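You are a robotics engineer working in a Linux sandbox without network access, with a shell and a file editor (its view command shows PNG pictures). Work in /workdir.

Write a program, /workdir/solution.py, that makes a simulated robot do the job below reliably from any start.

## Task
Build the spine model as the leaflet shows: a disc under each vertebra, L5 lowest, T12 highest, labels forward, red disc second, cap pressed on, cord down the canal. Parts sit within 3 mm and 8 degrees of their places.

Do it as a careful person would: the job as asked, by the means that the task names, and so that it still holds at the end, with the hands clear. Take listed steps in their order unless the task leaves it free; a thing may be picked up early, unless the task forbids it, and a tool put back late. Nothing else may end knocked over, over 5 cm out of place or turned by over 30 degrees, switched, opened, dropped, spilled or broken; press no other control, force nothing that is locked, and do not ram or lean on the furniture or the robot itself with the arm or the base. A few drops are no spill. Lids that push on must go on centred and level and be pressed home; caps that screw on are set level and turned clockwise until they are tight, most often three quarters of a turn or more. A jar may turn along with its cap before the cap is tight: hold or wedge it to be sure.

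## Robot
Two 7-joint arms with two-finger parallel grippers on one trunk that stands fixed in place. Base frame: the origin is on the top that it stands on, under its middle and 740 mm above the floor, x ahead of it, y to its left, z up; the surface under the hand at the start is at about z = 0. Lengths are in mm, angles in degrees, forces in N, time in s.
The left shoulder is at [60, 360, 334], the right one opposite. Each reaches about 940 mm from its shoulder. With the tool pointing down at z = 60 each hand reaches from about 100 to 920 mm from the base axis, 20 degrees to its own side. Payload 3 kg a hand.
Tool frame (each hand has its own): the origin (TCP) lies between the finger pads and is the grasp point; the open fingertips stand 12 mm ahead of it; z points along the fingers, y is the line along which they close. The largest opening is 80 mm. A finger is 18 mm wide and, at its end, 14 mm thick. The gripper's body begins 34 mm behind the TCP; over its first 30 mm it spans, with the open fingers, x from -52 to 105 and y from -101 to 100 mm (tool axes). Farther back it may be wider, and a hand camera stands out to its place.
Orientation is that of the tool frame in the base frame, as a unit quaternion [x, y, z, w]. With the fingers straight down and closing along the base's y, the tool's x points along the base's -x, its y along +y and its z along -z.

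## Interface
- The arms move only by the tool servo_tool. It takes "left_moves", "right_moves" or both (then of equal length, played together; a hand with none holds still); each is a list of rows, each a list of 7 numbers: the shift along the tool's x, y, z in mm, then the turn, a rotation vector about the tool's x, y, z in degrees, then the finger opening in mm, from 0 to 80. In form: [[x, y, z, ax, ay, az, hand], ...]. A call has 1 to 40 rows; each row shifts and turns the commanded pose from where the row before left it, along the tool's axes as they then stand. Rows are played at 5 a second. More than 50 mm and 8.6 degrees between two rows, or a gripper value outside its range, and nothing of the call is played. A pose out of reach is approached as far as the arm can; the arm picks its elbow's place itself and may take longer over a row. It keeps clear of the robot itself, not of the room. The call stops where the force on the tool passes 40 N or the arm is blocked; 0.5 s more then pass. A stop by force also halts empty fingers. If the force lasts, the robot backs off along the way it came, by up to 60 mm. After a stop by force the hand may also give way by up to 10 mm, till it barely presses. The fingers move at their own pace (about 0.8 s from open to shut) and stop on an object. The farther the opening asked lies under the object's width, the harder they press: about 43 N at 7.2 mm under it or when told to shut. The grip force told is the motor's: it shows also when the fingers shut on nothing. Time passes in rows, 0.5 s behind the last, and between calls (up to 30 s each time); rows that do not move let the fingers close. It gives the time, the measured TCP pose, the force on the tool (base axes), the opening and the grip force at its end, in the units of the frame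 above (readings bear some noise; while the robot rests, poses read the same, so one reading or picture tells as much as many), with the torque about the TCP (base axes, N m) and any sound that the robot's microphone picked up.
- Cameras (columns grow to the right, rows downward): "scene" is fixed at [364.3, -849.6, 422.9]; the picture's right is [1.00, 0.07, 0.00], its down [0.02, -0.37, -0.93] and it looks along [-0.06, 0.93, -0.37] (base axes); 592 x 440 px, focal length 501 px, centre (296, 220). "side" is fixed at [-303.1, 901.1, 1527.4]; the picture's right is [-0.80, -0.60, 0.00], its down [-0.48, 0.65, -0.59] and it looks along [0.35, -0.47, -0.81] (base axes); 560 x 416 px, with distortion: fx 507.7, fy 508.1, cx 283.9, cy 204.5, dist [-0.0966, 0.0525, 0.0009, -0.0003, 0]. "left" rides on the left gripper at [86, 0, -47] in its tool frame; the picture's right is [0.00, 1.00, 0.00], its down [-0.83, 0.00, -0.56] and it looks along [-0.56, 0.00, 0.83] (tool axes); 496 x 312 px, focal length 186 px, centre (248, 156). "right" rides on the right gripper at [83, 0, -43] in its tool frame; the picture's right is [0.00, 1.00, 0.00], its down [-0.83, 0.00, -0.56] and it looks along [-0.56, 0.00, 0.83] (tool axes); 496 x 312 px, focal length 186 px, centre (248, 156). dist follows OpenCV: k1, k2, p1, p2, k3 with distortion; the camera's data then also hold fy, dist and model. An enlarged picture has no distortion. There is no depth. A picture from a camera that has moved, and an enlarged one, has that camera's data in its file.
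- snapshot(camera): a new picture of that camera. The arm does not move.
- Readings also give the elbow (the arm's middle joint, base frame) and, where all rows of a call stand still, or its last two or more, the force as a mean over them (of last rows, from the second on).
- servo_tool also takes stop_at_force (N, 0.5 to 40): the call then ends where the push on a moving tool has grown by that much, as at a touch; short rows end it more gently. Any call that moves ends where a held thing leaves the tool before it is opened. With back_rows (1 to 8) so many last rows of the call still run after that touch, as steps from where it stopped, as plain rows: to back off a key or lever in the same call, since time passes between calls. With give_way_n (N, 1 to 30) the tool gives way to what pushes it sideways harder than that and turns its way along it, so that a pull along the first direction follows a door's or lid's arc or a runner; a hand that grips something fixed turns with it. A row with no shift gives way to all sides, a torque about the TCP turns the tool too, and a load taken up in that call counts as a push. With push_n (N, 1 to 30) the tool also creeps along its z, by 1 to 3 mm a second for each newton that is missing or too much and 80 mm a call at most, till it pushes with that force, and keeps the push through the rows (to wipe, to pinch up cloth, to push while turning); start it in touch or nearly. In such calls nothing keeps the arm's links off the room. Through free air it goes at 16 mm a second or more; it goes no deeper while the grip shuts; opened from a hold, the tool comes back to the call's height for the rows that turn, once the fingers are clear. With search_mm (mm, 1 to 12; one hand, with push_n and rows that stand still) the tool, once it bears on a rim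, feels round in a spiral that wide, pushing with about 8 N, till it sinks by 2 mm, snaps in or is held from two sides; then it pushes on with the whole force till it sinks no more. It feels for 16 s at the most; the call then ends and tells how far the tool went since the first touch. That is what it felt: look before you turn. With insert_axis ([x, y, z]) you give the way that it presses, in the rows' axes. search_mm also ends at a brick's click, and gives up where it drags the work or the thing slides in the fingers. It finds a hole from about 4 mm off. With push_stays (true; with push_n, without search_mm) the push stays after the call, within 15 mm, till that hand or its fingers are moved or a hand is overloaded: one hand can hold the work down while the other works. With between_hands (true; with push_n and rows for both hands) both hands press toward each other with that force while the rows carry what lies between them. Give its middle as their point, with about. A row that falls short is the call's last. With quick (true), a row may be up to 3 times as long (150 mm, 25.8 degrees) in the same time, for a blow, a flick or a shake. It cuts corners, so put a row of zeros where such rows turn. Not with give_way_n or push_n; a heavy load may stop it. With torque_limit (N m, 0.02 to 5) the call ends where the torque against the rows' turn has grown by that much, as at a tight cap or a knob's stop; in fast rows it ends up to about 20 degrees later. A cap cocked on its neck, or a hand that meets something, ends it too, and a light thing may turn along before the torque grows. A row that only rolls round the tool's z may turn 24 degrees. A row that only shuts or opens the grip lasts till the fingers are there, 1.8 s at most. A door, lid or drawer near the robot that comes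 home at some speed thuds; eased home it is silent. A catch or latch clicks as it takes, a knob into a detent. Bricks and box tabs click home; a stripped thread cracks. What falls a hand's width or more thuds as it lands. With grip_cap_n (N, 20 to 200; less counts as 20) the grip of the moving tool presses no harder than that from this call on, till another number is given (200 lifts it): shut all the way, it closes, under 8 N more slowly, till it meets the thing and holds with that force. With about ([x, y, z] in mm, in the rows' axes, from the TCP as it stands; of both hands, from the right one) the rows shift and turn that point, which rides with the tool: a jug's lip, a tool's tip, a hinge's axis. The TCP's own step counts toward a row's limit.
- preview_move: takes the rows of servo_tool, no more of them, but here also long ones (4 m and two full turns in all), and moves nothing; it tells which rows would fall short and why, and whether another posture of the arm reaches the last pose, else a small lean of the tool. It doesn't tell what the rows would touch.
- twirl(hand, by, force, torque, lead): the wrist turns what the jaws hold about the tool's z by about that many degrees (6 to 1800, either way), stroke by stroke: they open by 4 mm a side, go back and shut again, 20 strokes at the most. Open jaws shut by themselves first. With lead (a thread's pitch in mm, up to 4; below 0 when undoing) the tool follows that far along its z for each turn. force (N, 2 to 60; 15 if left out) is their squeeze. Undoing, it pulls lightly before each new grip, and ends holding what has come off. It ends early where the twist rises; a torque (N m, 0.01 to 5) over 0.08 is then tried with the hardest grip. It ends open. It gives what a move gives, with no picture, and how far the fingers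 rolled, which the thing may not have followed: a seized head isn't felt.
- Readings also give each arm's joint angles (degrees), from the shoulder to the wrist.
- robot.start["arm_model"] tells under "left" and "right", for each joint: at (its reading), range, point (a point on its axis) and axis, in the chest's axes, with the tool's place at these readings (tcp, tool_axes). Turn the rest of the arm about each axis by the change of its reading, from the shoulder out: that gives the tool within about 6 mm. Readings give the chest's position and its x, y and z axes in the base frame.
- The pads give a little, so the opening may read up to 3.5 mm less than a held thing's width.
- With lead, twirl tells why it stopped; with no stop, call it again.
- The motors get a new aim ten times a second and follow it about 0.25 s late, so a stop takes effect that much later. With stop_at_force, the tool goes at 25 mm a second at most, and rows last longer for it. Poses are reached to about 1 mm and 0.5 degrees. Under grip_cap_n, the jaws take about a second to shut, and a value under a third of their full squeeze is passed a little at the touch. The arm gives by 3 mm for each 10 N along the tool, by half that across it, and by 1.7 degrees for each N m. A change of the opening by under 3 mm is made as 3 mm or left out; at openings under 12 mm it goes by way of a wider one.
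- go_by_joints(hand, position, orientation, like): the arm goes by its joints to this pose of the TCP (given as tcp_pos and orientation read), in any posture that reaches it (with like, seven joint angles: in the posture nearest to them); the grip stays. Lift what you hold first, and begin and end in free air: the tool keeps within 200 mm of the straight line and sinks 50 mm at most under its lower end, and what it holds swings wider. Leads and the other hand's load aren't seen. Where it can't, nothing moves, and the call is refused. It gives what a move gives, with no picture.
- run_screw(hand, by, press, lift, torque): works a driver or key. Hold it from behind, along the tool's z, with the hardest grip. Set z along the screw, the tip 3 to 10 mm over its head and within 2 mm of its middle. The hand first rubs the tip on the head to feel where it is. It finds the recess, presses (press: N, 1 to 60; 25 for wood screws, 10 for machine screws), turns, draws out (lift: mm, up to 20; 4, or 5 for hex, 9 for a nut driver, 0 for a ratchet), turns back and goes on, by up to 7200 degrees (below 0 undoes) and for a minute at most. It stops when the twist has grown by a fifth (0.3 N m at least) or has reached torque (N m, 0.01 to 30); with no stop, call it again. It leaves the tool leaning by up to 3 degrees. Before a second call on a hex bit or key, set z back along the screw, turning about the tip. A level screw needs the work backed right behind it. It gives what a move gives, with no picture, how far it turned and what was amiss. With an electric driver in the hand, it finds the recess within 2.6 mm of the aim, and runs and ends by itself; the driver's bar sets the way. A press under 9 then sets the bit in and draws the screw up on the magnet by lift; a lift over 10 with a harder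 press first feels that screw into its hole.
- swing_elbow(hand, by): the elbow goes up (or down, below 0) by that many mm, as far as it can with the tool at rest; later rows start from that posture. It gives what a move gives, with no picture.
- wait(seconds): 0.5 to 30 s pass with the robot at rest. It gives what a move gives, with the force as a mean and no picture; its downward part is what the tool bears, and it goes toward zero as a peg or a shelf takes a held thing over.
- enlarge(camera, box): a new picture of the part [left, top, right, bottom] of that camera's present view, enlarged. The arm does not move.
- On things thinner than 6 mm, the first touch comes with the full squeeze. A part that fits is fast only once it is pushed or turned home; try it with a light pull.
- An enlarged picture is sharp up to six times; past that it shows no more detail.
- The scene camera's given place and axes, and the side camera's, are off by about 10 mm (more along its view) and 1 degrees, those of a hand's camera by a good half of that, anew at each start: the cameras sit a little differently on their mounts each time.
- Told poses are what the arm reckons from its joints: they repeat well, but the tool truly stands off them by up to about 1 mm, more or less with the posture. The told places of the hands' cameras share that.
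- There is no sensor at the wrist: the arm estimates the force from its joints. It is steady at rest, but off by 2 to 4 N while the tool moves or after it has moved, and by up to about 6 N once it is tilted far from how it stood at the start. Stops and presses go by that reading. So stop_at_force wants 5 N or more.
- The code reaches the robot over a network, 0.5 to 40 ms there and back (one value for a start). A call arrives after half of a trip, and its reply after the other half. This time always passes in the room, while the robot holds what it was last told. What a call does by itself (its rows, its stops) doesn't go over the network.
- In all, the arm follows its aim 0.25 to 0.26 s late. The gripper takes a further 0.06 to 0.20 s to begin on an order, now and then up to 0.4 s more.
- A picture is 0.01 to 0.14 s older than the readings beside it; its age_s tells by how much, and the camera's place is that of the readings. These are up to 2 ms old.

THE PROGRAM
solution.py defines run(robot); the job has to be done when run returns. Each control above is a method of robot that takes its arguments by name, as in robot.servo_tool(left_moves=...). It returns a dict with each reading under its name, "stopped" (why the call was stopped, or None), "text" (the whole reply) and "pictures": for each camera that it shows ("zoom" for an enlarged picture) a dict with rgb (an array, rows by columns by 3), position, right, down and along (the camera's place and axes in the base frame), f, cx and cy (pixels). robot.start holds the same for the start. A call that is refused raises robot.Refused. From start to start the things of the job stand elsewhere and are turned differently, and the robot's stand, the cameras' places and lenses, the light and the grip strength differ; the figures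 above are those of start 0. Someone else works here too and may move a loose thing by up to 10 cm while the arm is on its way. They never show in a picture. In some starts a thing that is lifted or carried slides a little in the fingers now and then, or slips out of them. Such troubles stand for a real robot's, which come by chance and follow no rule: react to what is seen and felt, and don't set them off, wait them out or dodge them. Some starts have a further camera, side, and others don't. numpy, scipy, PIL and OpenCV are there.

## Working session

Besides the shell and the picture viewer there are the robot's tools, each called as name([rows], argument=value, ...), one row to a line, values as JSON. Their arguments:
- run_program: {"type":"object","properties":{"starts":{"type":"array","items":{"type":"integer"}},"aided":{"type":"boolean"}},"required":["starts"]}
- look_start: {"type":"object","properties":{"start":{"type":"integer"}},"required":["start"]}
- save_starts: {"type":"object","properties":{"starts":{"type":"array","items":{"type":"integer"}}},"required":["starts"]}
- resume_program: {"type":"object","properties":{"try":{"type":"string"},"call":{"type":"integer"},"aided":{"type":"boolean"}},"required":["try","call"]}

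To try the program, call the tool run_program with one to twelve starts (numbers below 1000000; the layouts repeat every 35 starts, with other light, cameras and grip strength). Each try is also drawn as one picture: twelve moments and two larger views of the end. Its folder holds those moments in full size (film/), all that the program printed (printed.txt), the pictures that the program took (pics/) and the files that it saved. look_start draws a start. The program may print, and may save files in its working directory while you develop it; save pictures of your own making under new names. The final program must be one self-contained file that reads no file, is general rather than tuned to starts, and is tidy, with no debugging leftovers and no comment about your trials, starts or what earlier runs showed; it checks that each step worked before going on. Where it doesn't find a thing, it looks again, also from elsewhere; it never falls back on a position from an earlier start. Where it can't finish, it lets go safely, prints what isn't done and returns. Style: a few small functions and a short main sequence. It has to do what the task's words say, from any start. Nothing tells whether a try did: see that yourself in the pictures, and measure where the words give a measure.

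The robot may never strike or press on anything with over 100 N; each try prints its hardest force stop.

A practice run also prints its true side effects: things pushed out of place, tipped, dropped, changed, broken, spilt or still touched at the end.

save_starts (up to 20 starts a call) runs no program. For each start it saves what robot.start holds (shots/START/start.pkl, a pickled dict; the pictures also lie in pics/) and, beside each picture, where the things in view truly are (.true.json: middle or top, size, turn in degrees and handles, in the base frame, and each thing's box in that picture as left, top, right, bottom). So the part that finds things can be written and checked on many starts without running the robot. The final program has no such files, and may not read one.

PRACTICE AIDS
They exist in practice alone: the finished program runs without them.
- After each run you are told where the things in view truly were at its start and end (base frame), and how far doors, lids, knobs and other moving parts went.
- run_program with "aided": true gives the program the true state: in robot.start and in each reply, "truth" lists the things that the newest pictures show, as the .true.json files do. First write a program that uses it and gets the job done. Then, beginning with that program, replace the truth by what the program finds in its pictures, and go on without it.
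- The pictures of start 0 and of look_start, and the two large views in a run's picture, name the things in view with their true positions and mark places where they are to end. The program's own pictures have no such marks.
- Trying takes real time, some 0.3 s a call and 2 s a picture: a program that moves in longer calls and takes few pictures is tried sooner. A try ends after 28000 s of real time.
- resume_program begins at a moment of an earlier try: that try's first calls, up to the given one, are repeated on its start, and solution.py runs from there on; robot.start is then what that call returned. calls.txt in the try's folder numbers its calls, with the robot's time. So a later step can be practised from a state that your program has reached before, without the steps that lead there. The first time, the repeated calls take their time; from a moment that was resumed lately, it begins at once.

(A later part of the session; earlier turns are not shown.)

```bash
cd /workdir && cat src/d_pic.py src/e_parts.py
```

```text
# ---------------------------------------------------------------- pictures

# Hue, its tolerance and the least saturation of each colour.
COLOURS = {'purple': (277, 30, 0.25), 'blue': (216, 14, 0.45), 'green': (133, 28, 0.3), 'yellow': (49, 14, 0.55),
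           'orange': (25, 10, 0.58), 'red': (0, 15, 0.45), 'sky': (194, 18, 0.1), 'cream': (45, 25, 0.05)}
LEVELS = {'L5': 'purple', 'L4': 'blue', 'L3': 'green', 'L2': 'yellow', 'L1': 'orange', 'T12': 'red'}


def told_pose(data):
    T = pose(data['position'])
    T[:3, :3] = Rotation.from_matrix(np.column_stack([data['right'], data['down'], data['along']])).as_matrix()
    return T


class Picture:
    def __init__(self, data, fix=np.eye(4), white=1):
        self.rgb = np.minimum((data['rgb'] + 1.0) / white, 256 / np.max(white)).astype(np.float32)
        self.f, self.centre = data['f'], np.array([data['cx'], data['cy']])
        self.told = told_pose(data)
        self.pose = self.told @ fix

    def pixels(self, points):
        p = apply(inv(self.pose), points)
        return self.centre + self.f * p[..., :2] / np.maximum(p[..., 2:], 1)

    def colours(self, points):
        """The colour seen at each point of a grid of points; black outside the picture."""
        return cv2.remap(self.rgb, (self.pixels(points) - 0.5).astype(np.float32), None, cv2.INTER_LINEAR)

    def without_greys(self):
        tints = copy(self)
        tints.rgb = self.rgb - self.rgb.min(2, keepdims=True) + 1
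        return tints


def coloured(rgb, colour, pale=1):
    hue, tolerance, least = COLOURS[colour]
    h, s, v = cv2.split(cv2.cvtColor(rgb, cv2.COLOR_RGB2HSV))
    return (np.abs((h - hue + 180) % 360 - 180) < tolerance) & (s > least * pale) & (v > 25)


class Plan:
    """What a picture shows on the x-y plane of a pose, as a square map around the pose's origin."""

    def __init__(self, picture, T, half, mm):
        steps = np.arange(-half, half + mm / 2, mm)
        self.mm = mm
        self.points = apply(T, np.stack([*np.meshgrid(steps, steps), np.zeros((len(steps),) * 2)], -1))
        self.rgb = picture.colours(self.points)
        self.value = self.rgb.max(2)

    def ring(self, inner, outer):
        n = int(outer / self.mm)
        r = np.hypot(*np.mgrid[-n:n + 1, -n:n + 1]) * self.mm
        return ((r >= inner) & (r <= outer)).astype(np.uint8)

    def mean(self, values, inner, outer):
        """The mean of a map over a ring around each of its points."""
        ring = self.ring(inner, outer)
        return cv2.filter2D(values.astype(np.float32), -1, ring / ring.sum(), borderType=cv2.BORDER_CONSTANT)

    def tinted(self):
        return np.ptp(self.rgb, axis=2) > 10 + 0.12 * self.value

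    def busy(self):
        """Where something stands or an edge runs: anything but a plain grey surface."""
        shade = ndimage.gaussian_filter(np.log(self.value + 30), 1)
        steep = cv2.morphologyEx(shade, cv2.MORPH_GRADIENT, np.ones((3, 3))) > 0.2
        return steep | self.tinted() | (self.value < 0.3 * np.median(self.value))

    def blobs(self, mask, least, most, seeds=True):
        """The points of each patch of the mask whose area lies between the bounds and that holds a seed."""
        labels, _ = ndimage.label(mask)
        areas = np.bincount(labels.ravel()) * self.mm ** 2
        return [self.points[labels == k] for k in np.unique(labels[mask & seeds]) if least < areas[k] < most]


def pose_along(points):
    """The level pose in the middle of the points, with its x along their greatest spread."""
    return flat(points.mean(0), bearing(np.linalg.eigh(np.cov(points[:, :2].T))[1][:, 1]))


# ---------------------------------------------------------------- fitting outlines
# An outline is an array (n, 2, 3): points, and level normals that lead from the plain side of the edge to the other.

def oval(a, b, z=0):
    angle = np.linspace(0, 2 * np.pi, 72, endpoint=False)
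    normals = np.column_stack([np.cos(angle), np.sin(angle), 0 * angle])
    stretched = normals * (a, b, 0)
    return np.stack([stretched / norm(stretched)[:, None] * (a, b, 0) + z * UP, normals], 1)


def line(a, b, n):
    normal = np.cross(UP, np.subtract(b, a))
    return np.stack(np.broadcast_arrays(np.linspace(a, b, n + 2)[1:-1], normal / norm(normal)), 1)


def box(a, b):
    corners = np.array([(a, b, 0), (-a, b, 0), (-a, -b, 0), (a, -b, 0), (a, b, 0)])
    return np.vstack([line(p, q, int(1.6 * norm(q - p))) for p, q in zip(corners, corners[1:])])


def inward(outline):
    return outline * [[1], [-1]]


def silhouette(rings, eye):
    """The outline that a pile of level ovals shows to an eye above it."""
    ovals = np.array([oval(*ring) for ring in rings])
    rays = ovals[:, :, 0] - eye
    outermost = np.argmax((rays * ovals[:, :, 1]).sum(-1) / -rays[..., 2], 0)
    return ovals[outermost, np.arange(len(outermost))]


def edges(picture, T, outline, reach):
    """The outline's points that have an edge within reach, and for each the first clear one along its normal."""
    points, normals = outline[:, :1], outline[:, 1:]
    pixel = norm((picture.pose - T)[:3, 3]) / picture.f
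    blur = max(0.7 * pixel, reach / 12)
    steps = np.arange(-reach - 2 * blur, reach + 2 * blur, blur / 4)
    strips = [picture.colours(apply(T, points + steps[:, None] * normals + k * blur * np.cross(UP, normals)))
              for k in (-2, -1, 0, 1, 2)]
    slope = norm(ndimage.gaussian_filter1d(np.log(np.mean(strips, 0) + 30), 4, axis=1, order=1))
    peak = (slope > np.roll(slope, 1, 1)) & (slope >= np.roll(slope, -1, 1)) & (np.abs(steps) <= reach)
    clear = peak & (slope > np.maximum(0.008, 0.45 * (slope * peak).max(1, keepdims=True)))
    found = clear.any(1) & (np.min(strips, (0, 2, 3)) > 0)
    return outline[found], (points[:, 0] + steps[clear.argmax(1), None] * normals[:, 0])[found]


def tamed(misses):
    """Misses over 1 count for little more than 1."""
    return misses / (1 + misses ** 2) ** 0.4


def fit(pictures, T, outline_for, play, reaches=(2.5, 1.2, 0.7)):
    """The pose near T that lays an outline on the pictures' edges, and the share of the outline that then lies on one.

    outline_for gives the outline for an eye at a place in the thing's frame; play tells how far each of the
    pose's three shifts and three turns may be off.
    """
    change = np.zeros(6)
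    for reach in reaches:
        now, matches, count = T @ pose(change[:3], change[3:]), [], 0
        for picture in pictures:
            whole = outline_for(apply(inv(now), picture.pose[:3, 3]))
            outline, seen = edges(picture, now, whole, reach)
            at, along = (picture.pixels(apply(now, seen + k * np.cross(UP, outline[:, 1]))) for k in (0, 1))
            across = (along - at)[:, ::-1] * (1, -1) / norm(along - at)[:, None] ** 2
            matches.append((picture, outline[:, 0], at, across))
            count += len(whole)

        def misses(x):
            moved = T @ pose(x[:3], x[3:])
            return np.concatenate([((picture.pixels(apply(moved, points)) - at) * across).sum(1)
                                   for picture, points, at, across in matches]) * 5 / reach
        change = least_squares(lambda x: np.append(2 * x / play, tamed(misses(x))), change, ftol=1e-4).x
    return T @ pose(change[:3], change[3:]), np.sum(np.abs(misses(change)) < 2) / count


# ---------------------------------------------------------------- the parts

HOLE, ROD, STRIP = box(5.2, 3.2), box(4.8, 2.85), box(64.5, 9.3)
STRIP_PLACE = np.array([0, -40, 12])       # the middle of the colour strip, from the rod's foot
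SACRUM_TOP, CANAL_Y, CANAL_TOP = 100, 27.5, 300
TRAY_FLOOR, RIM = 4, 13

# The tool's pose in the part's frame, the part's width there, how unwelcome the grasp is, and whether it serves at the rod.
# A width of 0 stands for the shut fingers laid on the part's top, to drag it.
Grasp = namedtuple('Grasp', 'pose width cost mounts')


def pinch(corner, heading, tilt):
    """The tool's pose with the lowest edge of the fingertips at the given place."""
    return tool(corner, heading, tilt) @ pose((9 * min(1, tilt / 20), 0, -12))


def grid(xs, ys, z):
    return np.stack(np.broadcast_arrays(*np.meshgrid(xs, ys), z), -1)


def holes(picture, around, half, z):
    """Rough poses of the small dark oblongs that lie in a bright face."""
    plan = Plan(picture, pose((*around[:2], z)), half, 0.7)
    value = cv2.blur(plan.value, (3, 3))
    dark = plan.value < 0.7 * cv2.morphologyEx(value, cv2.MORPH_CLOSE, plan.ring(0, 5))
    framed = plan.mean(value, 0, 2.5) < 0.75 * cv2.erode(value, plan.ring(8, 11))
    return [pose_along(blob) for blob in plan.blobs(dark, 20, 100, framed)]


class Part:
    """A part's frame lies in the middle of its top; x runs along its hole, y to the spine's back."""
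    side = 'right'                   # the arm that handles it
    eye = (0, 0, 0)                  # the point over which the camera stands to look at it
    balls = [(0, 0, -8, 22)]
    core, radius = (0, 0, 0), 31     # what a picture of its outline takes in
    details = [(core, radius)]       # the close-ups that tell how it lies in the fingers
    middle, span = (0, 0, 0), 55     # what a picture of all of it and of the fingers' places takes in
    share = 0.35                     # so much of its outline has to be seen to know it
    play, slide = (2, 2, 4, 3, 3, 5), (1, 1, 4, 3, 3, 5)       # how far its pose may be off, lying and held
    clearance = 7                    # the fingers open so much wider than it is
    turns = range(0, 360, 45)        # the ways round in which it may be mounted
    headroom = 22                    # it is brought in this far over its entry

    def settled(self, T):
        """The measured pose, laid level on the table or the tray's floor if it nearly lies so."""
        floor = min((0, TRAY_FLOOR), key=lambda z: abs(z + self.lying - T[2, 3]))
        rise = T[2, 3] - floor - self.lying
        return flat(T[:3, 3] - 0.75 * rise * UP, bearing(T[:, 0])) if abs(rise) < 3 and lean(T) < 4 else T

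    def turned_like(self, T, other):
        return T

    def slid(self, picture, T):
        """Rough poses to which it may have slid in the fingers."""
        return [T @ pose(-depth * UP) for depth in (3, 6, 9)]

    def entry(self, stand, turn):
        return stand @ flat((ROD_TOP + self.height) * UP, turn)

    def travel(self):
        """How far under its entry it is led: to just over its place, or as far as the hand passes the rod."""
        return min(76, ROD_TOP + self.height - self.top - 3)

    def sits(self, picture, stand):
        """Whether the picture shows it in its place."""
        place = stand @ pose(self.top * UP)
        seen, share = fit([picture], place, self.outline, (0.5, 0.5, 10, 0.01, 0.01, 2), (3, 1.5, 1))
        note('seat', (inv(place) @ seen)[:3, 3], share, self.has_colour(picture, seen))  #D
        return self.has_colour(picture, seen) and share > 0.25 and abs(seen[2, 3] - self.top) < 5

    def out_of_sight(self, T, held):
        """The tool's pose, turned so that the held part leaves the view straight down free."""
        return T


class Disc(Part):
    height = lying = 10
    turns = (0, 180)
    rings = [(21.8, 15.7, 0), (23, 16.5, -5), (21.8, 15.7, -10)]

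    def __init__(self, name, colour):
        self.name, self.colour = name, colour
        self.grasps = []
        for heading, skew, tilt in itertools.product((90, 270, 0, 180), (0, -12, 12, -28, 28), (TILT, 47, 15)):
            turned = flat((0, 0, 0), heading + skew)
            self.grasps.append(Grasp(turned @ pinch((2, 0, -8.6), 0, tilt), 2 * norm(turned[:2, 1] * self.rings[1][:2]),
                                     abs(skew) / 7 + (tilt != TILT), tilt == TILT))
        self.grasps += [Grasp(pinch((0, 0, 0), heading, tilt), 0, 8, False) for tilt in (TILT, 55) for heading in range(0, 360, 20)]

    def spot(self, picture, around, half):
        return [T for T in holes(picture, around, half, 13) if self.has_colour(picture, T)]

    def turned_like(self, T, other):
        return min((T @ flat((0, 0, 0), turn) for turn in self.turns), key=lambda U: norm(turn_of(inv(other) @ U)))

    def slid(self, picture, T):
        found = [hole for depth in (0, 5) for hole in holes(picture, T[:3, 3], 22, T[2, 3] - depth)]
        return super().slid(picture, T) + [hole @ flat((0, 0, 0), 180 * (hole[:, 0] @ T[:, 0] < 0)) for hole in found]

    def has_colour(self, picture, T):
        return coloured(picture.colours(apply(T, oval(14, 11)[None, :, 0])), self.colour).mean() > 0.5

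    def sits(self, picture, stand):
        return self.has_colour(picture, stand @ pose(self.top * UP))

    def face(self, eye):
        return np.vstack([oval(*self.rings[0]), HOLE])

    def outline(self, eye):
        return np.vstack([silhouette(self.rings, eye), HOLE])


class Vertebra(Disc):
    height = lying = 24
    side, middle, span, clearance, turns = 'left', (0, 22, 0), 64, 12, (0,)
    balls = [(0, 0, -10, 25), (-25, 32, -8, 20), (25, 32, -8, 20), (0, 52, -8, 20)]

    def __init__(self, name, colour):
        self.name, self.colour = name, colour
        level = list(LEVELS).index(name)
        a, b = 25.5 - 1.17 * level, 17.65 - 0.51 * level
        self.rings = [(a, b, 0), (a, b, -self.height)]
        self.grasps = []
        for heading, tilt in itertools.product((90, 270), (TILT, 43, 17, 0)):
            cost = abs(tilt - TILT) / 17 + 2 * (tilt > TILT)
            for skew in (0, -20, 20):
                width = 2 * norm(flat((0, 0, 0), skew)[:2, 0] * (a, b))
                self.grasps.append(Grasp(tool((0, 0, 5 if tilt > TILT else 1.5), heading + skew, tilt), width,
                                         cost + abs(skew) / 5, tilt in (TILT, 17)))
            if tilt <= TILT:
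                self.grasps.append(Grasp(tool((0, 58, 0), heading, tilt), 9, cost + 1, False))

    def spot(self, picture, around, half):
        found = []
        for hole, flip in itertools.product(holes(picture, around, half, 28), (0, 180)):
            points = apply(hole @ flat((0, 0, 0), flip), grid(np.arange(-18, 19), np.arange(55, 75), -8))
            tip = points[coloured(picture.colours(points), self.colour)]
            if len(tip) > 25:
                T = flat(hole[:3, 3], bearing(tip.mean(0) - hole[:3, 3]) - 90)
                arch = picture.colours(apply(T, grid((-12, -10, 10, 12), (22, 26, 30), -5)))
                found += [T] * bool(coloured(arch, 'cream').mean() > 0.5)
        return found

    def has_colour(self, picture, T):
        return coloured(picture.colours(apply(T, grid(np.arange(-9, 10), np.arange(58, 72), -8))), self.colour).sum() > 20

    sits = Part.sits

    def outline(self, eye):
        return np.vstack([silhouette(self.rings, eye), self.face(eye)])

    def out_of_sight(self, T, held):
        process_ahead = held[0, 1] > 0
        return shifted(T @ pose(turn=(0, 10 - (180 - lean(T)), 0)), 15 * UP) if process_ahead else T


class Cap(Part):
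    height = lying = 24
    name, share, clearance, play = 'the cap', 0.6, 10, (2, 2, 3, 0.5, 0.5, 0.1)
    top, slide = 329, (1, 1, 3, 0.5, 0.5, 0.1)
    rings = [(10.9, 10.9, 0), (13.4, 13.4, -4.5), (13.4, 13.4, -24)]
    grasps = [Grasp(pinch((2, 0, -10), heading, tilt), 27, tilt != TILT, tilt == TILT)
              for heading, tilt in itertools.product(range(0, 360, 20), (TILT, 47, 15))]

    def spot(self, picture, around, half):
        plan = Plan(picture, pose((*around[:2], 26)), half, 1)
        shade = np.log(plan.value + 20)
        rim = plan.mean(shade, 14, 16) - plan.mean(shade, 11, 13)
        dark = cv2.dilate(cv2.blur(plan.value, (3, 3)), plan.ring(0, 8)) < 0.7 * plan.mean(plan.value, 20, 45)
        grey = plan.mean(plan.tinted() | (plan.value == 0), 0, 14) < 0.1
        return [pose(p) for p in plan.points[(rim == ndimage.maximum_filter(rim, 9)) & (rim > 0.15) & dark & grey]]

    def face(self, eye):
        return inward(silhouette(self.rings, eye))

    outline = face

    def has_colour(self, picture, T):
        inside, outside = (np.median(picture.colours(apply(T, oval(r, r)[None, :, 0]))) for r in (8, 20))
        return inside < 0.7 * outside


class Cord(Part):
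    """Its frame lies at its tip, and y runs to its head."""
    name, middle, radius, span, share, clearance, play = 'the cord', (0, 85, 0), 105, 115, 0.5, 16, (2, 0.1, 4, 1, 0.01, 5)
    length, lying, headroom, top, slide = 186, 14, 55, 317, (2, 0.01, 8, 4, 0.01, 5)
    details = [((0, 30, 0), 7), ((0, 80, 0), 7)]
    core, eye, balls = middle, (40, 85, 0), [(0, y, 0, 14) for y in range(10, 186, 24)]
    grasps = [Grasp(pinch((0, 110, -depth), 90, tilt), 10, abs(tilt - TILT) / 10 + 2 * (depth < 11), True)
              for tilt in (TILT, 45, 20) for depth in (11, 6.5)]

    def spot(self, picture, around, half):
        plan = Plan(picture, pose((*around[:2], 18)), half + 90, 1)
        found = []
        for blob in plan.blobs(coloured(plan.rgb, 'yellow'), 1400, 3000):
            T = pose_along(blob) @ flat((0, 0, 0), 90)
            y = apply(inv(T), blob)[:, 1]
            if y.max() > -y.min():
                T, y = T @ flat((0, 0, 0), 180), -y
            found += [T @ pose((0, (y.max() + y.min() - self.length) / 2, 0))] * bool(abs(np.ptp(y) - self.length) < 18)
        return found

    def face(self, eye):
        return np.vstack([line((-5, 18, 0), (-5, 160, 0), 50), line((5, 160, 0), (5, 18, 0), 50)])

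    def outline(self, eye):
        return np.vstack([line((-x, y - 1.6 * x, 0), (-x, y + 1.6 * x, 0), 25) for x in (-5, 5) for (_, y, _), _ in self.details])

    def entry(self, stand, turn):
        return stand @ flat((0, CANAL_Y, CANAL_TOP), turn) @ pose(turn=(90, 0, 0))

    def travel(self):
        return 55

    def sits(self, picture, stand):
        place = stand @ pose((0, CANAL_Y, self.top))
        head = [(8.5, 8.5, 0), (10, 10, -2), (10, 10, -14)]
        seen, share = fit([picture], place, lambda eye: silhouette(head, eye), (0.5, 0.5, 10, 0.01, 0.01, 0.01), (3, 1.5, 1))
        note('seat', (inv(place) @ seen)[:3, 3], share)  #D
        yellow = coloured(picture.colours(apply(seen, oval(6, 6)[None, :, 0])), 'yellow').mean()
        return yellow > 0.7 and share > 0.25 and abs(seen[2, 3] - self.top) < 5


def spot_stand(picture, around, half):
    """The pose of the rod's foot, told from the colour strip on the stand's base, or None."""
    plan = Plan(picture, pose((*around[:2], STRIP_PLACE[2])), half + 80, 2)
    shares = [np.sqrt(np.abs(plan.mean(coloured(plan.rgb, colour, 0.6), 0, 10))) for colour in LEVELS.values()]
    best, strip = 2.2, None
    for yaw in range(0, 360, 3):
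        steps = np.outer(2.5 - np.arange(6), flat((0, 0, 0), yaw)[1::-1, 0]) * 21.3 / plan.mm
        score = sum(np.roll(share, step, (0, 1)) for share, step in zip(shares, steps.round().astype(int)))
        if score.max() > best:
            best, strip = score.max(), flat(plan.points.reshape(-1, 3)[score.argmax()], yaw)
    if strip is not None:
        strip = fit([picture.without_greys()], strip, lambda eye: STRIP, (5, 5, 0.01, 0.001, 0.001, 5), (5, 3, 1.5))[0]
        return flat(apply(strip, -STRIP_PLACE) * (1, 1, 0), bearing(strip[:, 0]))


def spot_leaflet(picture, middle):
    """The pose of the middle of the leaflet's lower edge: the sharpest long step from dark to bright behind the tray."""
    def step(T):
        shade = np.log(picture.colours(apply(T, grid((-14, -9, -4, 4, 9, 14), np.arange(-150, 150, 10), 0))).mean(2) + 30)
        return np.quantile(shade[:, 3:].min(1) - shade[:, :3].max(1), 0.3)
    return max((flat((x, middle + 300, 0), yaw) for x in range(350, 540, 3) for yaw in range(-14, 15, 2)), key=step)


def spot_heaps(picture):
    """The middle and radius of each coloured thing on the table that is too large to be a part."""
    plan = Plan(picture, pose((*picture.pose[:2, 3], 25)), 320, 4)
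    mask = ndimage.binary_opening(plan.tinted(), plan.ring(0, 45))
    return [(blob[:, :2].mean(0), plan.mm * np.sqrt(len(blob) / np.pi)) for blob in plan.blobs(mask, 8000, 50000)]


def see(part, picture, around, half):
    """Every part of this kind that the picture shows lying near a place, the surest first."""
    fits = [fit([picture], T, part.face, (4, 4, 1.5, 1, 1, 8), (4, 2, 1.5)) for T in part.spot(picture, around, half)]
    return [T for T, share in sorted(fits, key=lambda f: -f[1]) if share > part.share]
```

```bash
cd /workdir && cat src/f_job.py src/g_mount.py
```

```text
# ---------------------------------------------------------------- finding and taking

HOVER = 45
# Where the tool stands, from a part, to calibrate its camera: offset, heading and tilt.
VIEWS = [((0, -120, 280), 0, TILT), ((0, 0, 110), 55, TILT), ((0, 0, 110), 55, 55), ((20, 0, 100), 0, 10),
         ((0, 0, 100), -55, 8), ((0, 0, 110), -55, 55), ((-20, 0, 110), 0, 52), ((0, 0, 60), 0, TILT),
         ((60, -50, 60), 0, TILT), ((60, 50, 60), 0, TILT), ((0, 120, 280), 0, TILT), ((50, -90, 280), 0, TILT)]


def set_white(arm):
    """Takes the camera's colour cast from the grey table under it."""
    arm.white = 1
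    rgb = Plan(arm.picture(), pose(arm.camera(arm.T)[:3, 3] * (1, 1, 0) - (80, 0, 0)), 180, 4).rgb.reshape(-1, 3)
    arm.white = np.median(rgb / rgb[:, 1:2], 0)


def park(arm):
    """Brings the arm home, in a posture that leaves the other arm room at the rod."""
    arm.begin([arm.home()])
    if arm.room.stand is not None:
        q, least = arm.postures([arm.home()])
        q = np.vstack([arm.q, q[least > min(2 * EASY, least.max() - 1)]])
        rod = apply(arm.room.stand, [(0, 0, 250), (0, 0, 550)])
        room = np.minimum((to_segment(arm.chain.balls(q), *rod) - arm.chain.radii).min(1), 190)
        best = np.argmax(room - 0.05 * norm(q - arm.q))
        if room[best] > room[0] + 8:
            arm.swing(q[best])
            note('park', arm.side, room[0], room[best], arm.q)  #D


def find_stand(arm):
    room = arm.room
    for x, y in itertools.product((310, 250, 380), (0, 110, -90)):
        view = tool((x, room.middle + y, FLY_Z + 20), 0, TILT)
        if arm.spare([view]) > 0 and arm.move(view):
            below = arm.camera(view)[:3, 3] * (1, 1, 0)
            stand = spot_stand(arm.picture(below, 200), below, 220)
            if stand is not None and arm.spare([arm.eye_over(view, stand[:3, 3])]) > 0:
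                arm.move(arm.eye_over(view, stand[:3, 3]))
                stand = spot_stand(arm.picture(stand[:3, 3], 110), stand[:3, 3], 60)
            if stand is not None:
                room.stand = stand
                note('stand', stand[:2, 3], bearing(stand[:, 0]))  #D
                return park(arm)
    raise Trouble('the stand is not to be seen')


def find(arm, part):
    """The pose of such a part, looked for tile by tile from high up, first where it was last seen."""
    home = arm.home()
    tray = np.array([300, home[1, 3] - 110 * arm.sign, 15])
    near = arm.room.seen.get(part.name, tray)
    for shift, reach in (((0, 0, 0), 1), ((-30, -200 * arm.sign, 0), 2), ((60, 100 * arm.sign, 0), 2)):
        view = shifted(home, shift)
        arm.begin([view])
        tiles = grid(np.arange(-reach, reach + 1) * 130, np.arange(-reach, reach + 1) * 190, 0).reshape(-1, 3) + tray
        for tile in [near, *sorted(tiles, key=lambda tile: norm(tile - near))]:
            found = [T for T in see(part, arm.picture(tile, 115), tile, 160) if norm((T - arm.room.stand)[:2, 3]) > 30]
            if found:
                return min(found, key=lambda T: norm(T[:3, 3] - near) // 25)
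    raise Astray(f'the {arm.side} camera does not see {part.name}')


def calibrate(arm, part):
    """Finds how the camera truly sits on the hand from views of one part; tells whether the views agree."""
    arm.camera_fix = np.eye(4)
    T, views = find(arm, part), []
    points = part.face(None)[::6, 0]

    def misses(x):
        for picture, _ in views:
            picture.pose = picture.told @ pose(x[:3], x[3:6])
        moved = apply(T @ pose(x[6:9], x[9:]), points)
        return np.concatenate([x / (8, 8, 8, 0.6, 0.6, 0.6, 20, 20, 5, 2, 2, 5)] + [
            np.ravel(picture.pixels(moved) - seen) * picture.pose[2, 3] / picture.f / 0.5 for picture, seen in views])

    x = np.zeros(12)
    for offset, heading, tilt in VIEWS:
        now = T @ pose(x[6:9], x[9:])
        view = tool(now[:3, 3] + offset, heading, tilt)
        if arm.spare([view, arm.home()]) > 5 and arm.move(view):
            picture = arm.picture(now[:3, 3], 42)
            for hole in holes(picture, now[:3, 3], 30, now[2, 3]):
                seen, share = fit([picture], shifted(now, (hole - now)[:3, 3]), part.face, (3, 3, 8, 1, 1, 3))
                if share > 0.6:
                    views.append((picture, picture.pixels(apply(seen, points))))
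                    x = least_squares(misses, x).x
                    arm.camera_fix = pose(x[:3], x[3:6])
    note('calibrated', arm.side, len(views), x[:6], (T @ pose(x[6:9], x[9:]))[:3, 3], x[9:], misses(x)[12:].std() * 0.5)  #D
    park(arm)
    return len(views) >= 7 and misses(x)[12:].std() < 1.8


def table_route(arm, part, T, grasp):
    """By way of a look down at the part to the grasp."""
    goal = T @ grasp.pose
    hover = shifted(goal, HOVER * UP)
    short = max(0, lean(goal) + TILT - 180)        # by so many degrees the camera looks back toward the fingers
    look = arm.eye_over(shifted(hover, short * UP), apply(T, part.eye) + 2.3 * short * goal[:3, 0])
    return [look, hover, goal]


def rod_route(arm, part, turn, held):
    """By way of a look straight down at the rod to the part's entry and its release."""
    stand = arm.room.stand
    entry = part.entry(stand, turn) @ inv(held)
    above = shifted(entry, part.headroom * UP)
    look = above if isinstance(part, Cord) else arm.eye_over(part.out_of_sight(above, held), stand[:3, 3])
    return [shifted(look, 30 * UP), look, above, entry, shifted(entry, -part.travel() * UP)]


def best_turn(arm, part, held):
    """The way round in which the arm most easily mounts the part as it is held, and that ease."""
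    eases = {}
    for turn in sorted(part.turns, key=lambda turn: norm(turn_of(inv(arm.T) @ rod_route(arm, part, turn, held)[0]))):
        eases[turn] = arm.ease(rod_route(arm, part, turn, held), at_rod=True)
        if eases[turn] >= EASY:
            break
    return max(eases.items(), key=lambda item: item[1])


def clutter(picture, goal, width):
    """How much of the open fingers' places is taken by a tray's rim or by another part."""
    plan = Plan(picture, flat((*goal[:2, 3], max(RIM, goal[2, 3] - 8)), bearing(goal[:, 1])), 48, 0.5)
    x, y, z = np.moveaxis(apply(inv(goal), plan.points), -1, 0)
    taken = plan.busy() if apply(goal, (-9, 0, 12))[2] < RIM else plan.tinted()
    bounds = width / 2 + np.linspace(1 + picture.pose[2, 3] / 150, 17, 6)
    strips = np.digitize(y, np.append(-bounds[::-1], bounds)) * (np.abs(x) < 11) * (z < 14)
    shares = ndimage.mean(taken, strips, [[5, 4, 3, 2, 1], [7, 8, 9, 10, 11]])
    return np.maximum(0, shares - np.array([0.45, 0.1, 0.1, 0.15, 0.4])).sum()       # its own shadow lies in the first strip


def grasp_cost(picture, overview, T, grasp):
    """How unwelcome the grasp is, given what lies under the fingers and under the heel of the hand."""
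    goal = T @ grasp.pose
    lowest = apply(goal, grid((-9, 9), (-grasp.width / 2 - 12, grasp.width / 2 + 12), 12))[..., 2].min()
    cost = grasp.cost + 3 * (lowest < TRAY_FLOOR + 1) + 10 * max(0, 1 - lowest)
    if grasp.width:
        cost += 35 * clutter(picture, goal, grasp.width)
    heel = apply(goal, HEEL[:3]) - HEEL[3] * UP
    if heel[2] < 29:
        plan = Plan(overview, pose((*heel[:2], 24)), 20, 2)
        cost += 8 * ((plan.tinted() | (plan.value < 0.35 * np.median(overview.rgb[::8, ::8]))).mean() > 0.12)
    return cost


def choose_grasp(arm, part, T, pictures, failed, chosen):
    """The best grasp of the part where it lies, and whether the part can be mounted in it."""
    failed = [k for k, where in failed if norm((where - T)[:3, 3]) < 10]
    costs = [grasp_cost(*pictures, T, grasp) + 9 * failed.count(k) - 1.5 * (k == chosen) for k, grasp in enumerate(part.grasps)]
    best = (-np.inf, None, False)
    for k in np.argsort(costs, kind='stable'):
        grasp = part.grasps[k]
        if EASY - costs[k] - 7 * (not grasp.mounts) <= best[0]:
            continue
        ease = min(EASY, arm.ease(table_route(arm, part, T, grasp)))
        if ease > 0:
            rod_ease = best_turn(arm, part, inv(grasp.pose))[1] if grasp.mounts else -1
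            best = max(best, (ease - costs[k] - 7, k, False))
            if rod_ease > 0:
                best = max(best, (ease - costs[k] - max(0, EASY - rod_ease) / 2, k, True))
    if best[1] is None:
        raise Astray(f'the {arm.side} arm does not reach {part.name}')
    note('grasp', part.name, T[:3, 3], bearing(T[:, 0]), best, costs[best[1]], describe(part.grasps[best[1]].pose))  #D
    return best[1:]


def look_closely(arm, part, T):
    """The part that lies near the pose, and the picture that shows it."""
    middle = apply(T, part.middle)
    picture = arm.picture(middle, part.span)
    found = [seen for seen in see(part, picture, middle, 40) if norm(apply(seen, part.middle) - middle) < 20]
    if not found:
        raise Trouble(f'{part.name} is no longer where it was')
    return part.settled(part.turned_like(found[0], T)), picture


def pick(arm, part, T, grasp, picture):
    """Takes the part from the pose at which the camera looks down on it; gives its pose in the tool's frame."""
    arm.opening = grasp.width + part.clearance
    arm.move(shifted(T @ grasp.pose, HOVER * UP), step=12)
    T, share = fit([picture, arm.picture(apply(T, part.core), part.radius)], T, part.face, part.play, (3.5, 1.5, 0.8))
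    note('pick', T[:3, 3], turn_of(flat((0, 0, 0), -bearing(T[:, 0])) @ T)[:2], bearing(T[:, 0]), share, true_miss(part, T))  #D
    T = part.settled(T)
    goal = T @ grasp.pose
    if share < 0.53 or not arm.move(shifted(goal, 22 * UP), goal, step=3, touch=9):
        raise Trouble(f'the fingers did not get down to {part.name}')
    if norm((goal - arm.T)[:3, 3]) > 3:
        raise Trouble(f'the arm fell short of {part.name}')
    held = inv(arm.T) @ T
    arm.grip(0)
    note('grip', arm.width, grasp.width, (arm.T - goal)[:3, 3], 'margin', arm.margin(arm.q[None], False))  #D
    if abs(arm.width - grasp.width + 1.5) > 4.5:
        arm.grip(grasp.width + 8)
        raise Trouble(f'the grip on {part.name} is wrong')
    arm.hold(part, held)
    arm.rise(HOVER + 10, step=15)


def drag(arm, part, T, grasp, picture):
    """Draws a disc that the fingers cannot get round into the open, with the shut fingers on its top."""
    plan, goal = Plan(picture, T, 80, 1), T @ grasp.pose
    others = plan.busy() & (norm(apply(inv(T), plan.points)[..., :2] / part.rings[1][:2]) > 1.45)
    others = np.vstack([plan.points[0], *plan.blobs(others, 100, np.inf)])
    posture = arm.trace(arm.q[None], [arm.T, goal], False)[1]

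    def merit(shift):
        room = np.array([min(40, norm(others - T[:3, 3] - k * shift).min()) for k in np.linspace(0, 1, 4)])
        margin = arm.trace(posture, [shifted(goal, shift)], False)[0][0]
        return room.min() > 20, room.sum() + 3 * min(margin, 45)

    shift = max(oval(24, 24)[::3, 0], key=merit)
    arm.opening = 0
    arm.move(shifted(goal, HOVER * UP), shifted(goal, 15 * UP), step=12)
    arm.rise(-19, step=1, touch=6)
    note('drag', (arm.T - goal)[:3, 3], arm.force, shift)  #D
    if (arm.T - goal)[2, 3] > 2:
        raise Trouble(f'the fingers did not get down to {part.name}')
    step = arm.T[:3, :3].T @ shift / 10
    arm.rows([[*step, 0, 0, 0]] * 10, push_n=6, insert_axis=(-arm.T[2, :3]).tolist())
    note('dragged', (arm.T - goal)[:3, 3], arm.force, true_miss(part, T))  #D
    arm.rise(HOVER, step=15)


def free_places(arm, radius):
    """Places on the table or the tray with nothing on them, the nearest to the arm's home first."""
    room, picture = arm.room, arm.picture()
    plan = Plan(picture, pose((380, room.middle + 200 * arm.sign, 2)), 400, 2.5)
    clear = ndimage.distance_transform_edt(~plan.busy()) * plan.mm
    places, clear = plan.points[::12, ::12].reshape(-1, 3), clear[::12, ::12].ravel()
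    good = (clear > radius) & (np.abs(places[:, 0] - 410) < 140) & (np.abs(places[:, 1] - room.middle) < 450)
    return sorted(places[good], key=lambda place: norm(place - (380, room.middle + 280 * arm.sign, 0)))


def set_down(arm):
    """Lowers the held part till it touches, and lets it go."""
    route = arm.way_down
    arm.begin([shifted(route[1], 30 * UP), route[2]])
    arm.move(shifted(route[2], 20 * UP), step=15)
    arm.rise(-24, step=1.5, touch=7)
    arm.room.seen[arm.part.name] = apply(arm.T @ arm.load, arm.part.middle)
    arm.grip(arm.width + 11)
    arm.move(route[1])


def turning_route(arm, part, grasp, places):
    """A route that lays the held part on a free place, turned so that it can be taken from there for mounting."""
    mounting = max((g for g in part.grasps if g.mounts and g.cost < 1.5),
                   key=lambda g: min(EASY, best_turn(arm, part, inv(g.pose))[1]) - 2 * g.cost)
    yaw = bearing((arm.T @ arm.load)[:, 0])
    for place, turn in itertools.product(places[:60:2], (0, 30, -30, 60, -60, 90, -90, 120, -120, 150, -150, 180)):
        T = flat(place + part.lying * UP, yaw + turn) @ pose(-np.array(part.middle))
        route = table_route(arm, part, T, grasp._replace(pose=inv(arm.load)))
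        if arm.ease(table_route(arm, part, T, mounting)) > EASY and arm.ease(route) > EASY / 2:
            note('set down', place, yaw + turn, len(places))  #D
            return route
    raise Trouble(f'there is no free place to turn {part.name} on')


def take(arm, part, failed):
    """Ends with the part held so that it can be mounted. A grasp that goes wrong stays in failed, with its place."""
    for _ in range(4):
        arm.opening = 80
        T, chosen = part.settled(find(arm, part)), None
        picture = overview = arm.picture(apply(T, part.middle), 115)
        places = free_places(arm, part.span - 6)
        for _ in range(4):
            arm.room.seen[part.name] = apply(T, part.middle)
            k, mounts = choose_grasp(arm, part, T, (picture, overview), failed, chosen)
            if k == chosen:
                break
            chosen, grasp = k, part.grasps[k]
            arm.way_down = table_route(arm, part, T, grasp)
            failed.append((chosen, T))
            arm.begin(arm.way_down)
            T, picture = look_closely(arm, part, T)
            failed.pop()
        failed.append((chosen, T))
        if not grasp.width:
            drag(arm, part, T, grasp, overview)
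            continue
        pick(arm, part, T, grasp, picture)
        failed.pop()
        if mounts:
            return
        arm.way_down = turning_route(arm, part, grasp, places)
        set_down(arm)
    raise Trouble(f'{part.name} could not be taken the right way round')


# ---------------------------------------------------------------- mounting

def locate_rod(arm):
    """Measures the stand anew, and then the rod's top with the camera straight over it."""
    room = arm.room
    for radius in (150, 100, 100, 100):
        stand = spot_stand(arm.picture(room.stand[:3, 3], radius), room.stand[:3, 3], radius)
        if stand is None:
            raise Trouble('the stand is no longer where it was')
        room.stand = stand
        if norm((arm.camera(arm.T) - stand)[:2, 3]) > 2.5:
            arm.move(arm.eye_over(arm.T, stand[:3, 3]))
        elif radius == 100:
            break
    top = stand @ pose(ROD_TOP * UP)
    picture = arm.picture(top[:3, 3], 5)
    top, share = max((fit([picture], top @ pose(shift), lambda eye: ROD, (2, 2, 2, 0.001, 0.001, 0.3), (1.6, 1, 0.7))
                      for shift in grid((0, -2, 2), (0, -2, 2), 0).reshape(-1, 3)), key=lambda result: result[1])
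    note('rod', top[:2, 3], bearing(top[:, 0]), (inv(stand) @ top)[:3, 3], turn_of(inv(stand) @ top)[2], share)  #D
    if share > 0.5:
        room.stand = flat(top[:3, 3] * (1, 1, 0), bearing(top[:, 0]))


def measure_load(arm, part):
    """Measures how the part lies in the fingers."""
    T = arm.T @ arm.load
    pictures = [arm.picture(apply(T, point), radius) for point, radius in part.details]
    seen, share = fit(pictures, T, part.outline, part.slide, (3, 1.5, 0.7))
    for guess in part.slid(pictures[0], T) if share < 0.75 else []:
        other, other_share = fit(pictures, guess, part.outline, part.slide, (3, 1.5, 0.7))
        if other_share > share + 0.1:
            seen, share = other, other_share
    note('load', (inv(T) @ seen)[:3, 3], turn_of(inv(T) @ seen), share, arm.width, true_miss(part, seen))  #D
    if share < 0.33:
        raise Trouble(f'{part.name} lies askew in the fingers')
    arm.hold(part, inv(arm.T) @ seen)


def line_up(arm, goal):
    """Comes down to the goal in steps that take out the arm's sideways error."""
    arm.move(shifted(goal, 6 * UP))
    for height in (3, 0, 0, 0):
        miss = (shifted(goal, height * UP) - arm.T)[:3, 3]
        if norm(miss[:2]) > 0.3 or abs(miss[2]) > 1:
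            arm.move(shifted(arm.T, miss * (0.6, 0.6, 1)))


def enter(arm, entry):
    """Lowers the held part through its entry, feeling round if it lands on the rim; tells whether it went in."""
    line_up(arm, shifted(entry, 5 * UP))
    note('lined up', (arm.T - entry)[:3, 3], turn_of(arm.T @ inv(entry)))  #D
    arm.rise(-15, step=1.5, touch=7)
    if (entry - arm.T)[2, 3] < 6:
        note('landed', (arm.T - entry)[:3, 3], arm.force)  #D
        arm.rows([[0] * 6] * 2, push_n=5, search_mm=3, insert_axis=(-arm.T[2, :3]).tolist())
    note('entered', (arm.T - entry)[:3, 3], arm.force, arm.width)  #D
    return (entry - arm.T)[2, 3] > 6


def press(arm):
    """Presses the held cap till it snaps."""
    along = arm.T[:3, 2]
    way = -UP - along * along[2]       # the arm gives twice as much along the tool as across it
    start = arm.T
    for _ in range(16):
        snapped = 'snap' in arm.heard or 'click' in arm.heard
        if arm.force[2] < 34:
            arm.move(shifted(arm.T, 1.3 * way / norm(way)))
        note('press', (arm.T - start)[:3, 3], arm.force)  #D
        if snapped:
            break
    arm.move(shifted(arm.T, -0.13 * arm.force[2] * way))
    return snapped


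def put(arm, part):
    """Brings the held part over its entry, feels it in, leads it down and lets it go."""
    turn = best_turn(arm, part, arm.load)[0]
    arm.begin(rod_route(arm, part, turn, arm.load), at_rod=True)
    if not isinstance(part, Cord):
        arm.move(rod_route(arm, part, turn, arm.load)[1])
        locate_rod(arm)
    arm.move(rod_route(arm, part, turn, arm.load)[2])
    measure_load(arm, part)
    *_, entry, lowest = rod_route(arm, part, turn, arm.load)
    if not enter(arm, entry):
        raise Trouble(f'{part.name} did not go in')
    arm.rise(min(0, (lowest - arm.T)[2, 3]), step=4, touch=9)
    note('led', (arm.T - lowest)[:3, 3], arm.force, arm.width, 'margin', arm.margin(arm.q[None], True))  #D
    if isinstance(part, Cap) and not press(arm):
        raise Trouble('the cap did not snap on')
    arm.grip(max(40, arm.width + 12))
    arm.room.seen[part.name] = arm.room.stand[:3, 3]


def withdraw(arm):
    """Lifts the hand straight off the rod or the table."""
    z = arm.T[2, 3]
    if arm.room.at_rod(arm.T[:3, 3]):
        arm.rise(max(0, FLY_Z + 70 * bool(arm.part) - z), step=20)
    elif z < 80:
        arm.rise(80 - z, step=5, touch=25)


def in_place(arm, part):
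    """Looks down on the spine, from further sides if need be, to see whether the part sits in its place."""
    stand = arm.room.stand
    high = arm.home() if isinstance(part, Cord) else arm.T
    views = [arm.eye_over(high, apply(stand, (side * x, y, 0))) for x, y in ((55, 20), (35, 60), (45, -15)) for side in (-1, 1)]
    for view in sorted(views, key=lambda view: -np.clip(arm.spare([view]), 0, EASY))[:4]:
        arm.begin([view])
        if part.sits(arm.picture(apply(stand, (0, 20, part.top)), 60), stand):
            return True
    return False


def mount(arm, part):
    """Takes the part, puts it in its place and checks it there; begins anew after each mishap."""
    room, failed, tries_left = arm.room, [], 0
    for attempt in range(12):
        try:
            if attempt:
                withdraw(arm)
                if not arm.part and room.at_rod(room.seen.get(part.name, UP)) and in_place(arm, part):
                    del room.seen[part.name]
                    break
                note('AGAIN')  #D
                park(arm)
                find_stand(arm.other)
            if arm.part and not tries_left:
                set_down(arm)
            if not arm.part:
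                tries_left = 0
                take(arm, part, failed)
                tries_left = 2
            tries_left -= 1
            put(arm, part)
        except Trouble as trouble:
            say(f'Trying again: {trouble}.')
            note('TROUBLE', trouble)  #D
            arm = arm.other if isinstance(trouble, Astray) else arm
    else:
        raise Trouble(f'{part.name} could not be mounted')
    park(arm)


def let_go(arm):
    """Puts back what the arm holds and takes the hand away."""
    try:
        withdraw(arm)
        if arm.part:
            set_down(arm)
        park(arm)
    except Trouble as trouble:
        print(f'While letting go: {trouble}.')


# ---------------------------------------------------------------- the job

def parts_in_order():
    parts, top = [], SACRUM_TOP
    for name, colour in LEVELS.items():
        disc = Disc('the red disc', 'red') if name == 'L4' else Disc('a blue disc', 'sky')
        for part in (disc, Vertebra(name, colour)):
            part.top = top = top + part.height
            parts.append(part)
    return parts + [Cap(), Cord()]


def prepare(left, right, parts):
    """Brings the arms home, finds what stands in their way and calibrates their cameras."""
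    room = left.room
    for arm in (right, left):
        arm.move(shifted(arm.T, (-20, 0, FLY_Z - arm.T[2, 3])), arm.home())
        set_white(arm)
    find_stand(left)
    room.middle = room.stand[1, 3]
    for arm in (right, left):
        park(arm)
        set_white(arm)
    room.leaflet = spot_leaflet(left.picture(), room.middle)
    room.heaps = spot_heaps(right.picture())
    note('leaflet', room.leaflet[:2, 3], bearing(room.leaflet[:, 0]), room.heaps)  #D
    for arm, samples in ((right, (2, 0, 2)), (left, (1, 5, 9))):
        if not any(calibrate(arm, parts[k]) for k in samples):
            raise Trouble(f'the {arm.side} camera could not be calibrated')


def run(robot):
    room = Room()
    left, right = Arm(robot, 'left', room), Arm(robot, 'right', room)
    left.other, right.other = right, left
    parts = parts_in_order()
    try:
        prepare(left, right, parts)
        while parts:
            note('==', parts[0].name)  #D
            mount(left if parts[0].side == 'left' else right, parts[0])
            parts.pop(0)
        print('The spine model is built.')
        note('DONE')  #D
    except Trouble as trouble:
        note('FAILED', trouble)  #D
        print(f'Stopped: {trouble}. Not mounted:', ', '.join(part.name for part in parts))
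        let_go(left)
        let_go(right)
```

```bash
cd /workdir && ls; ls runs 2>/dev/null | tail -30; cat dev/hook.py; cat dev/sum.sh dev/lg.sh dev/res.py dev/ed.py dev/build.sh; cat dev/feas5.py dev/fake.py
```

```text
__pycache__
dev
pics
runs
shots
solution.py
src
start0
020_start8
020_start9
021_start10
021_start12
021_start13
021_start14
021_start15
021_start16
021_start17
021_start32
022_start32
023_start32
024_start32
025_start25
025_start26
025_start27
025_start28
025_start29
025_start30
025_start34
025_start67
026_start18
026_start19
026_start20
026_start21
026_start22
026_start23
026_start24
026_start30
026_start33
# ---- dev hook
import time as _time, traceback as _tb
np.set_printoptions(precision=2, suppress=True, linewidth=200)
_log = open('log.txt', 'w'); _state = dict(n=0, t=0, truth=None)
def note(*a):
    print(f"[{_state['n']} {_state['t']:.0f}s]", *[round(float(v), 2) if isinstance(v, (float, np.floating)) else
          tuple(round(float(u), 1) for u in v) if isinstance(v, tuple) else v for v in a], file=_log, flush=True)
def describe(G):
    return f'y{G[1, 3]:.0f} h{bearing(-G[:, 0]):.0f} t{180 - lean(G):.0f}'
def true_miss(part, T):
    if not _state['truth']: return ''
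    key = {'the cap': 'cap', 'the cord': 'cord'}.get(part.name) or (part.colour + '-tip' if isinstance(part, Vertebra) else 'disc')
    mid = (0, 93, 0) if key == 'cord' else (0, 26.5, -8.5) if 'tip' in key else (0, 0, -part.height / 2)
    things = _state['truth']; things = things['things'] if isinstance(things, dict) else things
    c = [t for t in things if key in t['name']]
    if not c: return 'true?'
    t = min(c, key=lambda t: norm(t['centre'] - apply(T, mid)))
    return f"TRUE{(apply(inv(T), t['centre']) - mid).round(1)} yaw{(t['yaw'] - bearing(T[:, 0]) + 90) % 180 - 90:.0f} tilt{t['tilt']}"
class _Robot:
    def __init__(s, r): s.r = r; s.start = r.start; s.Refused = r.Refused
    def __getattr__(s, name):
        def call(**k):
            try: out = getattr(s.r, name)(**k)
            except s.Refused as e:
                _state['n'] += 1; note('REFUSED', name, str(e)[:150]); raise
            _state['n'] += 1; _state['t'] = out.get('t', _state['t']); _state['truth'] = out.get('truth', _state['truth'])
            extra = [l for l in out['text'].split('\n') if 'heard' in l or 'search' in l.lower() or 'touch' in l.lower()]
            if out.get('stopped') or extra: note('  !', name, out.get('stopped'), *[e[:260] for e in extra])
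            return out
        return call
_run = run
def run(robot):
    t0 = _time.process_time()
    try: _run(_Robot(robot))
    except Exception: _tb.print_exc(); note(_tb.format_exc())
    note('cpu', _time.process_time() - t0)
def say(*a): pass
_rec = open('rec.pkl', 'wb'); _picture = Arm.picture
def _pic(s, around=None, radius=0):
    import pickle, sys
    p = _picture(s, around, radius); f = sys._getframe(1); part = f.f_locals.get('part')
    pickle.dump(dict(n=_state['n'], side=s.side, white=s.white, fix=s.camera_fix, around=around, tool=s.T, load=s.load, q=s.q, oq=s.other.q,
                     by=f.f_code.co_name, part=part and part.name, top=getattr(part, 'top', 0), T=f.f_locals.get('T'), room=vars(s.room), truth=_state['truth']), _rec); _rec.flush()
    return p
Arm.picture = _pic
for d in runs/$1_*; do echo "## $d"; awk '/== /{p=$0; sub(/.*== /,"",p)} /TROUBLE|FAILED|DONE|Error|short|REFUSED|blocked|left the|passed/{print substr($0,1,130) " <" p ">"}' $d/log.txt | head -${2:-14}; done
# lg run from to
awk -v a=$2 -v b=$3 '{n=substr($1,2)+0} n>=a && n<=b' runs/$1/log.txt | grep -v 'None heard: thud' | sed 's/  */ /g; s/\[ /[/g' | cut -c1-${4:-160}
"""res.py RUN CALL first last [body.py]: builds a solution that resumes there and mounts parts[first:last]"""
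import sys,pickle,os,numpy as np
run,call=sys.argv[1].replace('_','_start'),int(sys.argv[2])
f=open(f'runs/{run}/rec.pkl','rb');S={}
while True:
    try: r=pickle.load(f)
    except Exception: break
    if r['n']>call: break
    S[r['side']]=(r['fix'].tolist(),np.array(r['white']).tolist());room=r['room']
n=int(run.split('start')[1]);st=pickle.load(open(f'shots/{n%35}/start.pkl','rb'))
body=open(sys.argv[5]).read() if len(sys.argv)>5 else f'''
def body(robot,room,L,R,parts):
    for part in parts[{sys.argv[3]}:{sys.argv[4]}]:
        note('==',part.name);mount(L if part.side=='left' else R,part)
    note('DONE')
'''
open('dev/extra.py','w').write(f'''
def run(robot):
    r=robot.wait(seconds=0.5);robot.start=dict(robot.start,**{{k:v for k,v in r.items() if k!='pictures'}})
    robot.start['pictures']={{s:robot.snapshot(camera=s)['pictures'][s] for s in ('left','right')}}
    robot.start.setdefault('arm_model',{st['arm_model']!r})
    room=Room();L,R=Arm(robot,'left',room),Arm(robot,'right',room);L.other=R;R.other=L
    room.stand=np.array({room['stand'].tolist()});room.middle={float(room['middle'])};room.leaflet=np.array({room['leaflet'].tolist()})
    for A in (L,R): A.camera_fix,A.white=map(np.array,{S!r}[A.side])
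    room.heaps=spot_heaps(R.picture()) if R.T[2,3]>350 else [];note(room.heaps)
    body(robot,room,L,R,parts_in_order())
'''+body)
os.system('sh dev/build.sh dev/extra.py')
def sub(f,a,b):
    f=f if '/' in f else __import__('glob').glob(f'src/{f}_*.py')[0]
    s=open(f).read();assert s.count(a)==1,(f,a,s.count(a));open(f,'w').write(s.replace(a,b))
def span(f,a,b,new):
    f=f if '/' in f else __import__('glob').glob(f'src/{f}_*.py')[0]
    s=open(f).read();assert s.count(a)==1,(f,a,s.count(a));i=s.index(a);j=s.index(b,i) if b else len(s);open(f,'w').write(s[:i]+new+s[j:])
cd /workdir && cat src/[a-z]_*.py ${1:-/dev/null} dev/hook.py > solution.py && python3 -m py_compile solution.py && wc -l solution.py
exec(open('dev/fake.py').read())
n=int(sys.argv[1]);room,L,R,th=world(n);D=parts_in_order()[0];print(n,room.stand[:2,3],bearing(room.stand[:,0]))
G=[g for g in D.grasps if g.width and g.cost<1.5]
for x in range(460,99,-45):
    o=f'{x} '
    for dy in range(135,-136,-45):
        T=flat((x,room.middle+dy,10),20)
        c=[sum(A.ease(table_route(A,D,T,g))>0 for g in G) for A in (L,R)]
        o+=f' {c[0]:x}/{c[1]:x}'
    print(o,flush=True)
exec(open('dev/lib.py').read())
import pickle
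def note(*a): pass
class Fake:
    Refused=KeyError
    def __init__(s,n): s.start=pickle.load(open(f'shots/{n}/start.pkl','rb'))
def world(n):
    r=Fake(n);room=Room();L,R=Arm(r,'left',room),Arm(r,'right',room);L.other=R;R.other=L
    th={}
    for f in glob.glob(f'shots/{n}/pics/*.true.json'):
        for t in json.load(open(f))['things']: th[(t['name'],tuple(t['centre']))]=t
    th=list(th.values());st=[t for t in th if 'sacrum' in t['name']][0]
    room.stand=flat((*st['centre'][:2],0),st['yaw'])@pose((0,-10,0));room.middle=room.stand[1,3]
    vx=max(t['centre'][0] for t in th if 'vert' in t['name'])
    room.leaflet=flat((vx+80,room.middle+300,0),0)
    for A in (L,R): A.q=A.chain.solve(A.home(),[0,-18,0,125,0,106,0])[0][0];A.T=A.home()
    for A in (L,R):
        q,least=A.postures([A.home()]);q=np.vstack([A.q,q[least>min(24,least.max()-1)]])
        rm=np.minimum((to_segment(A.chain.balls(q),*apply(room.stand,[(0,0,250),(0,0,550)]))-A.chain.radii).min(1),190)
        A.q=q[np.argmax(rm-0.05*norm(q-A.q))]
    return room,L,R,th
```

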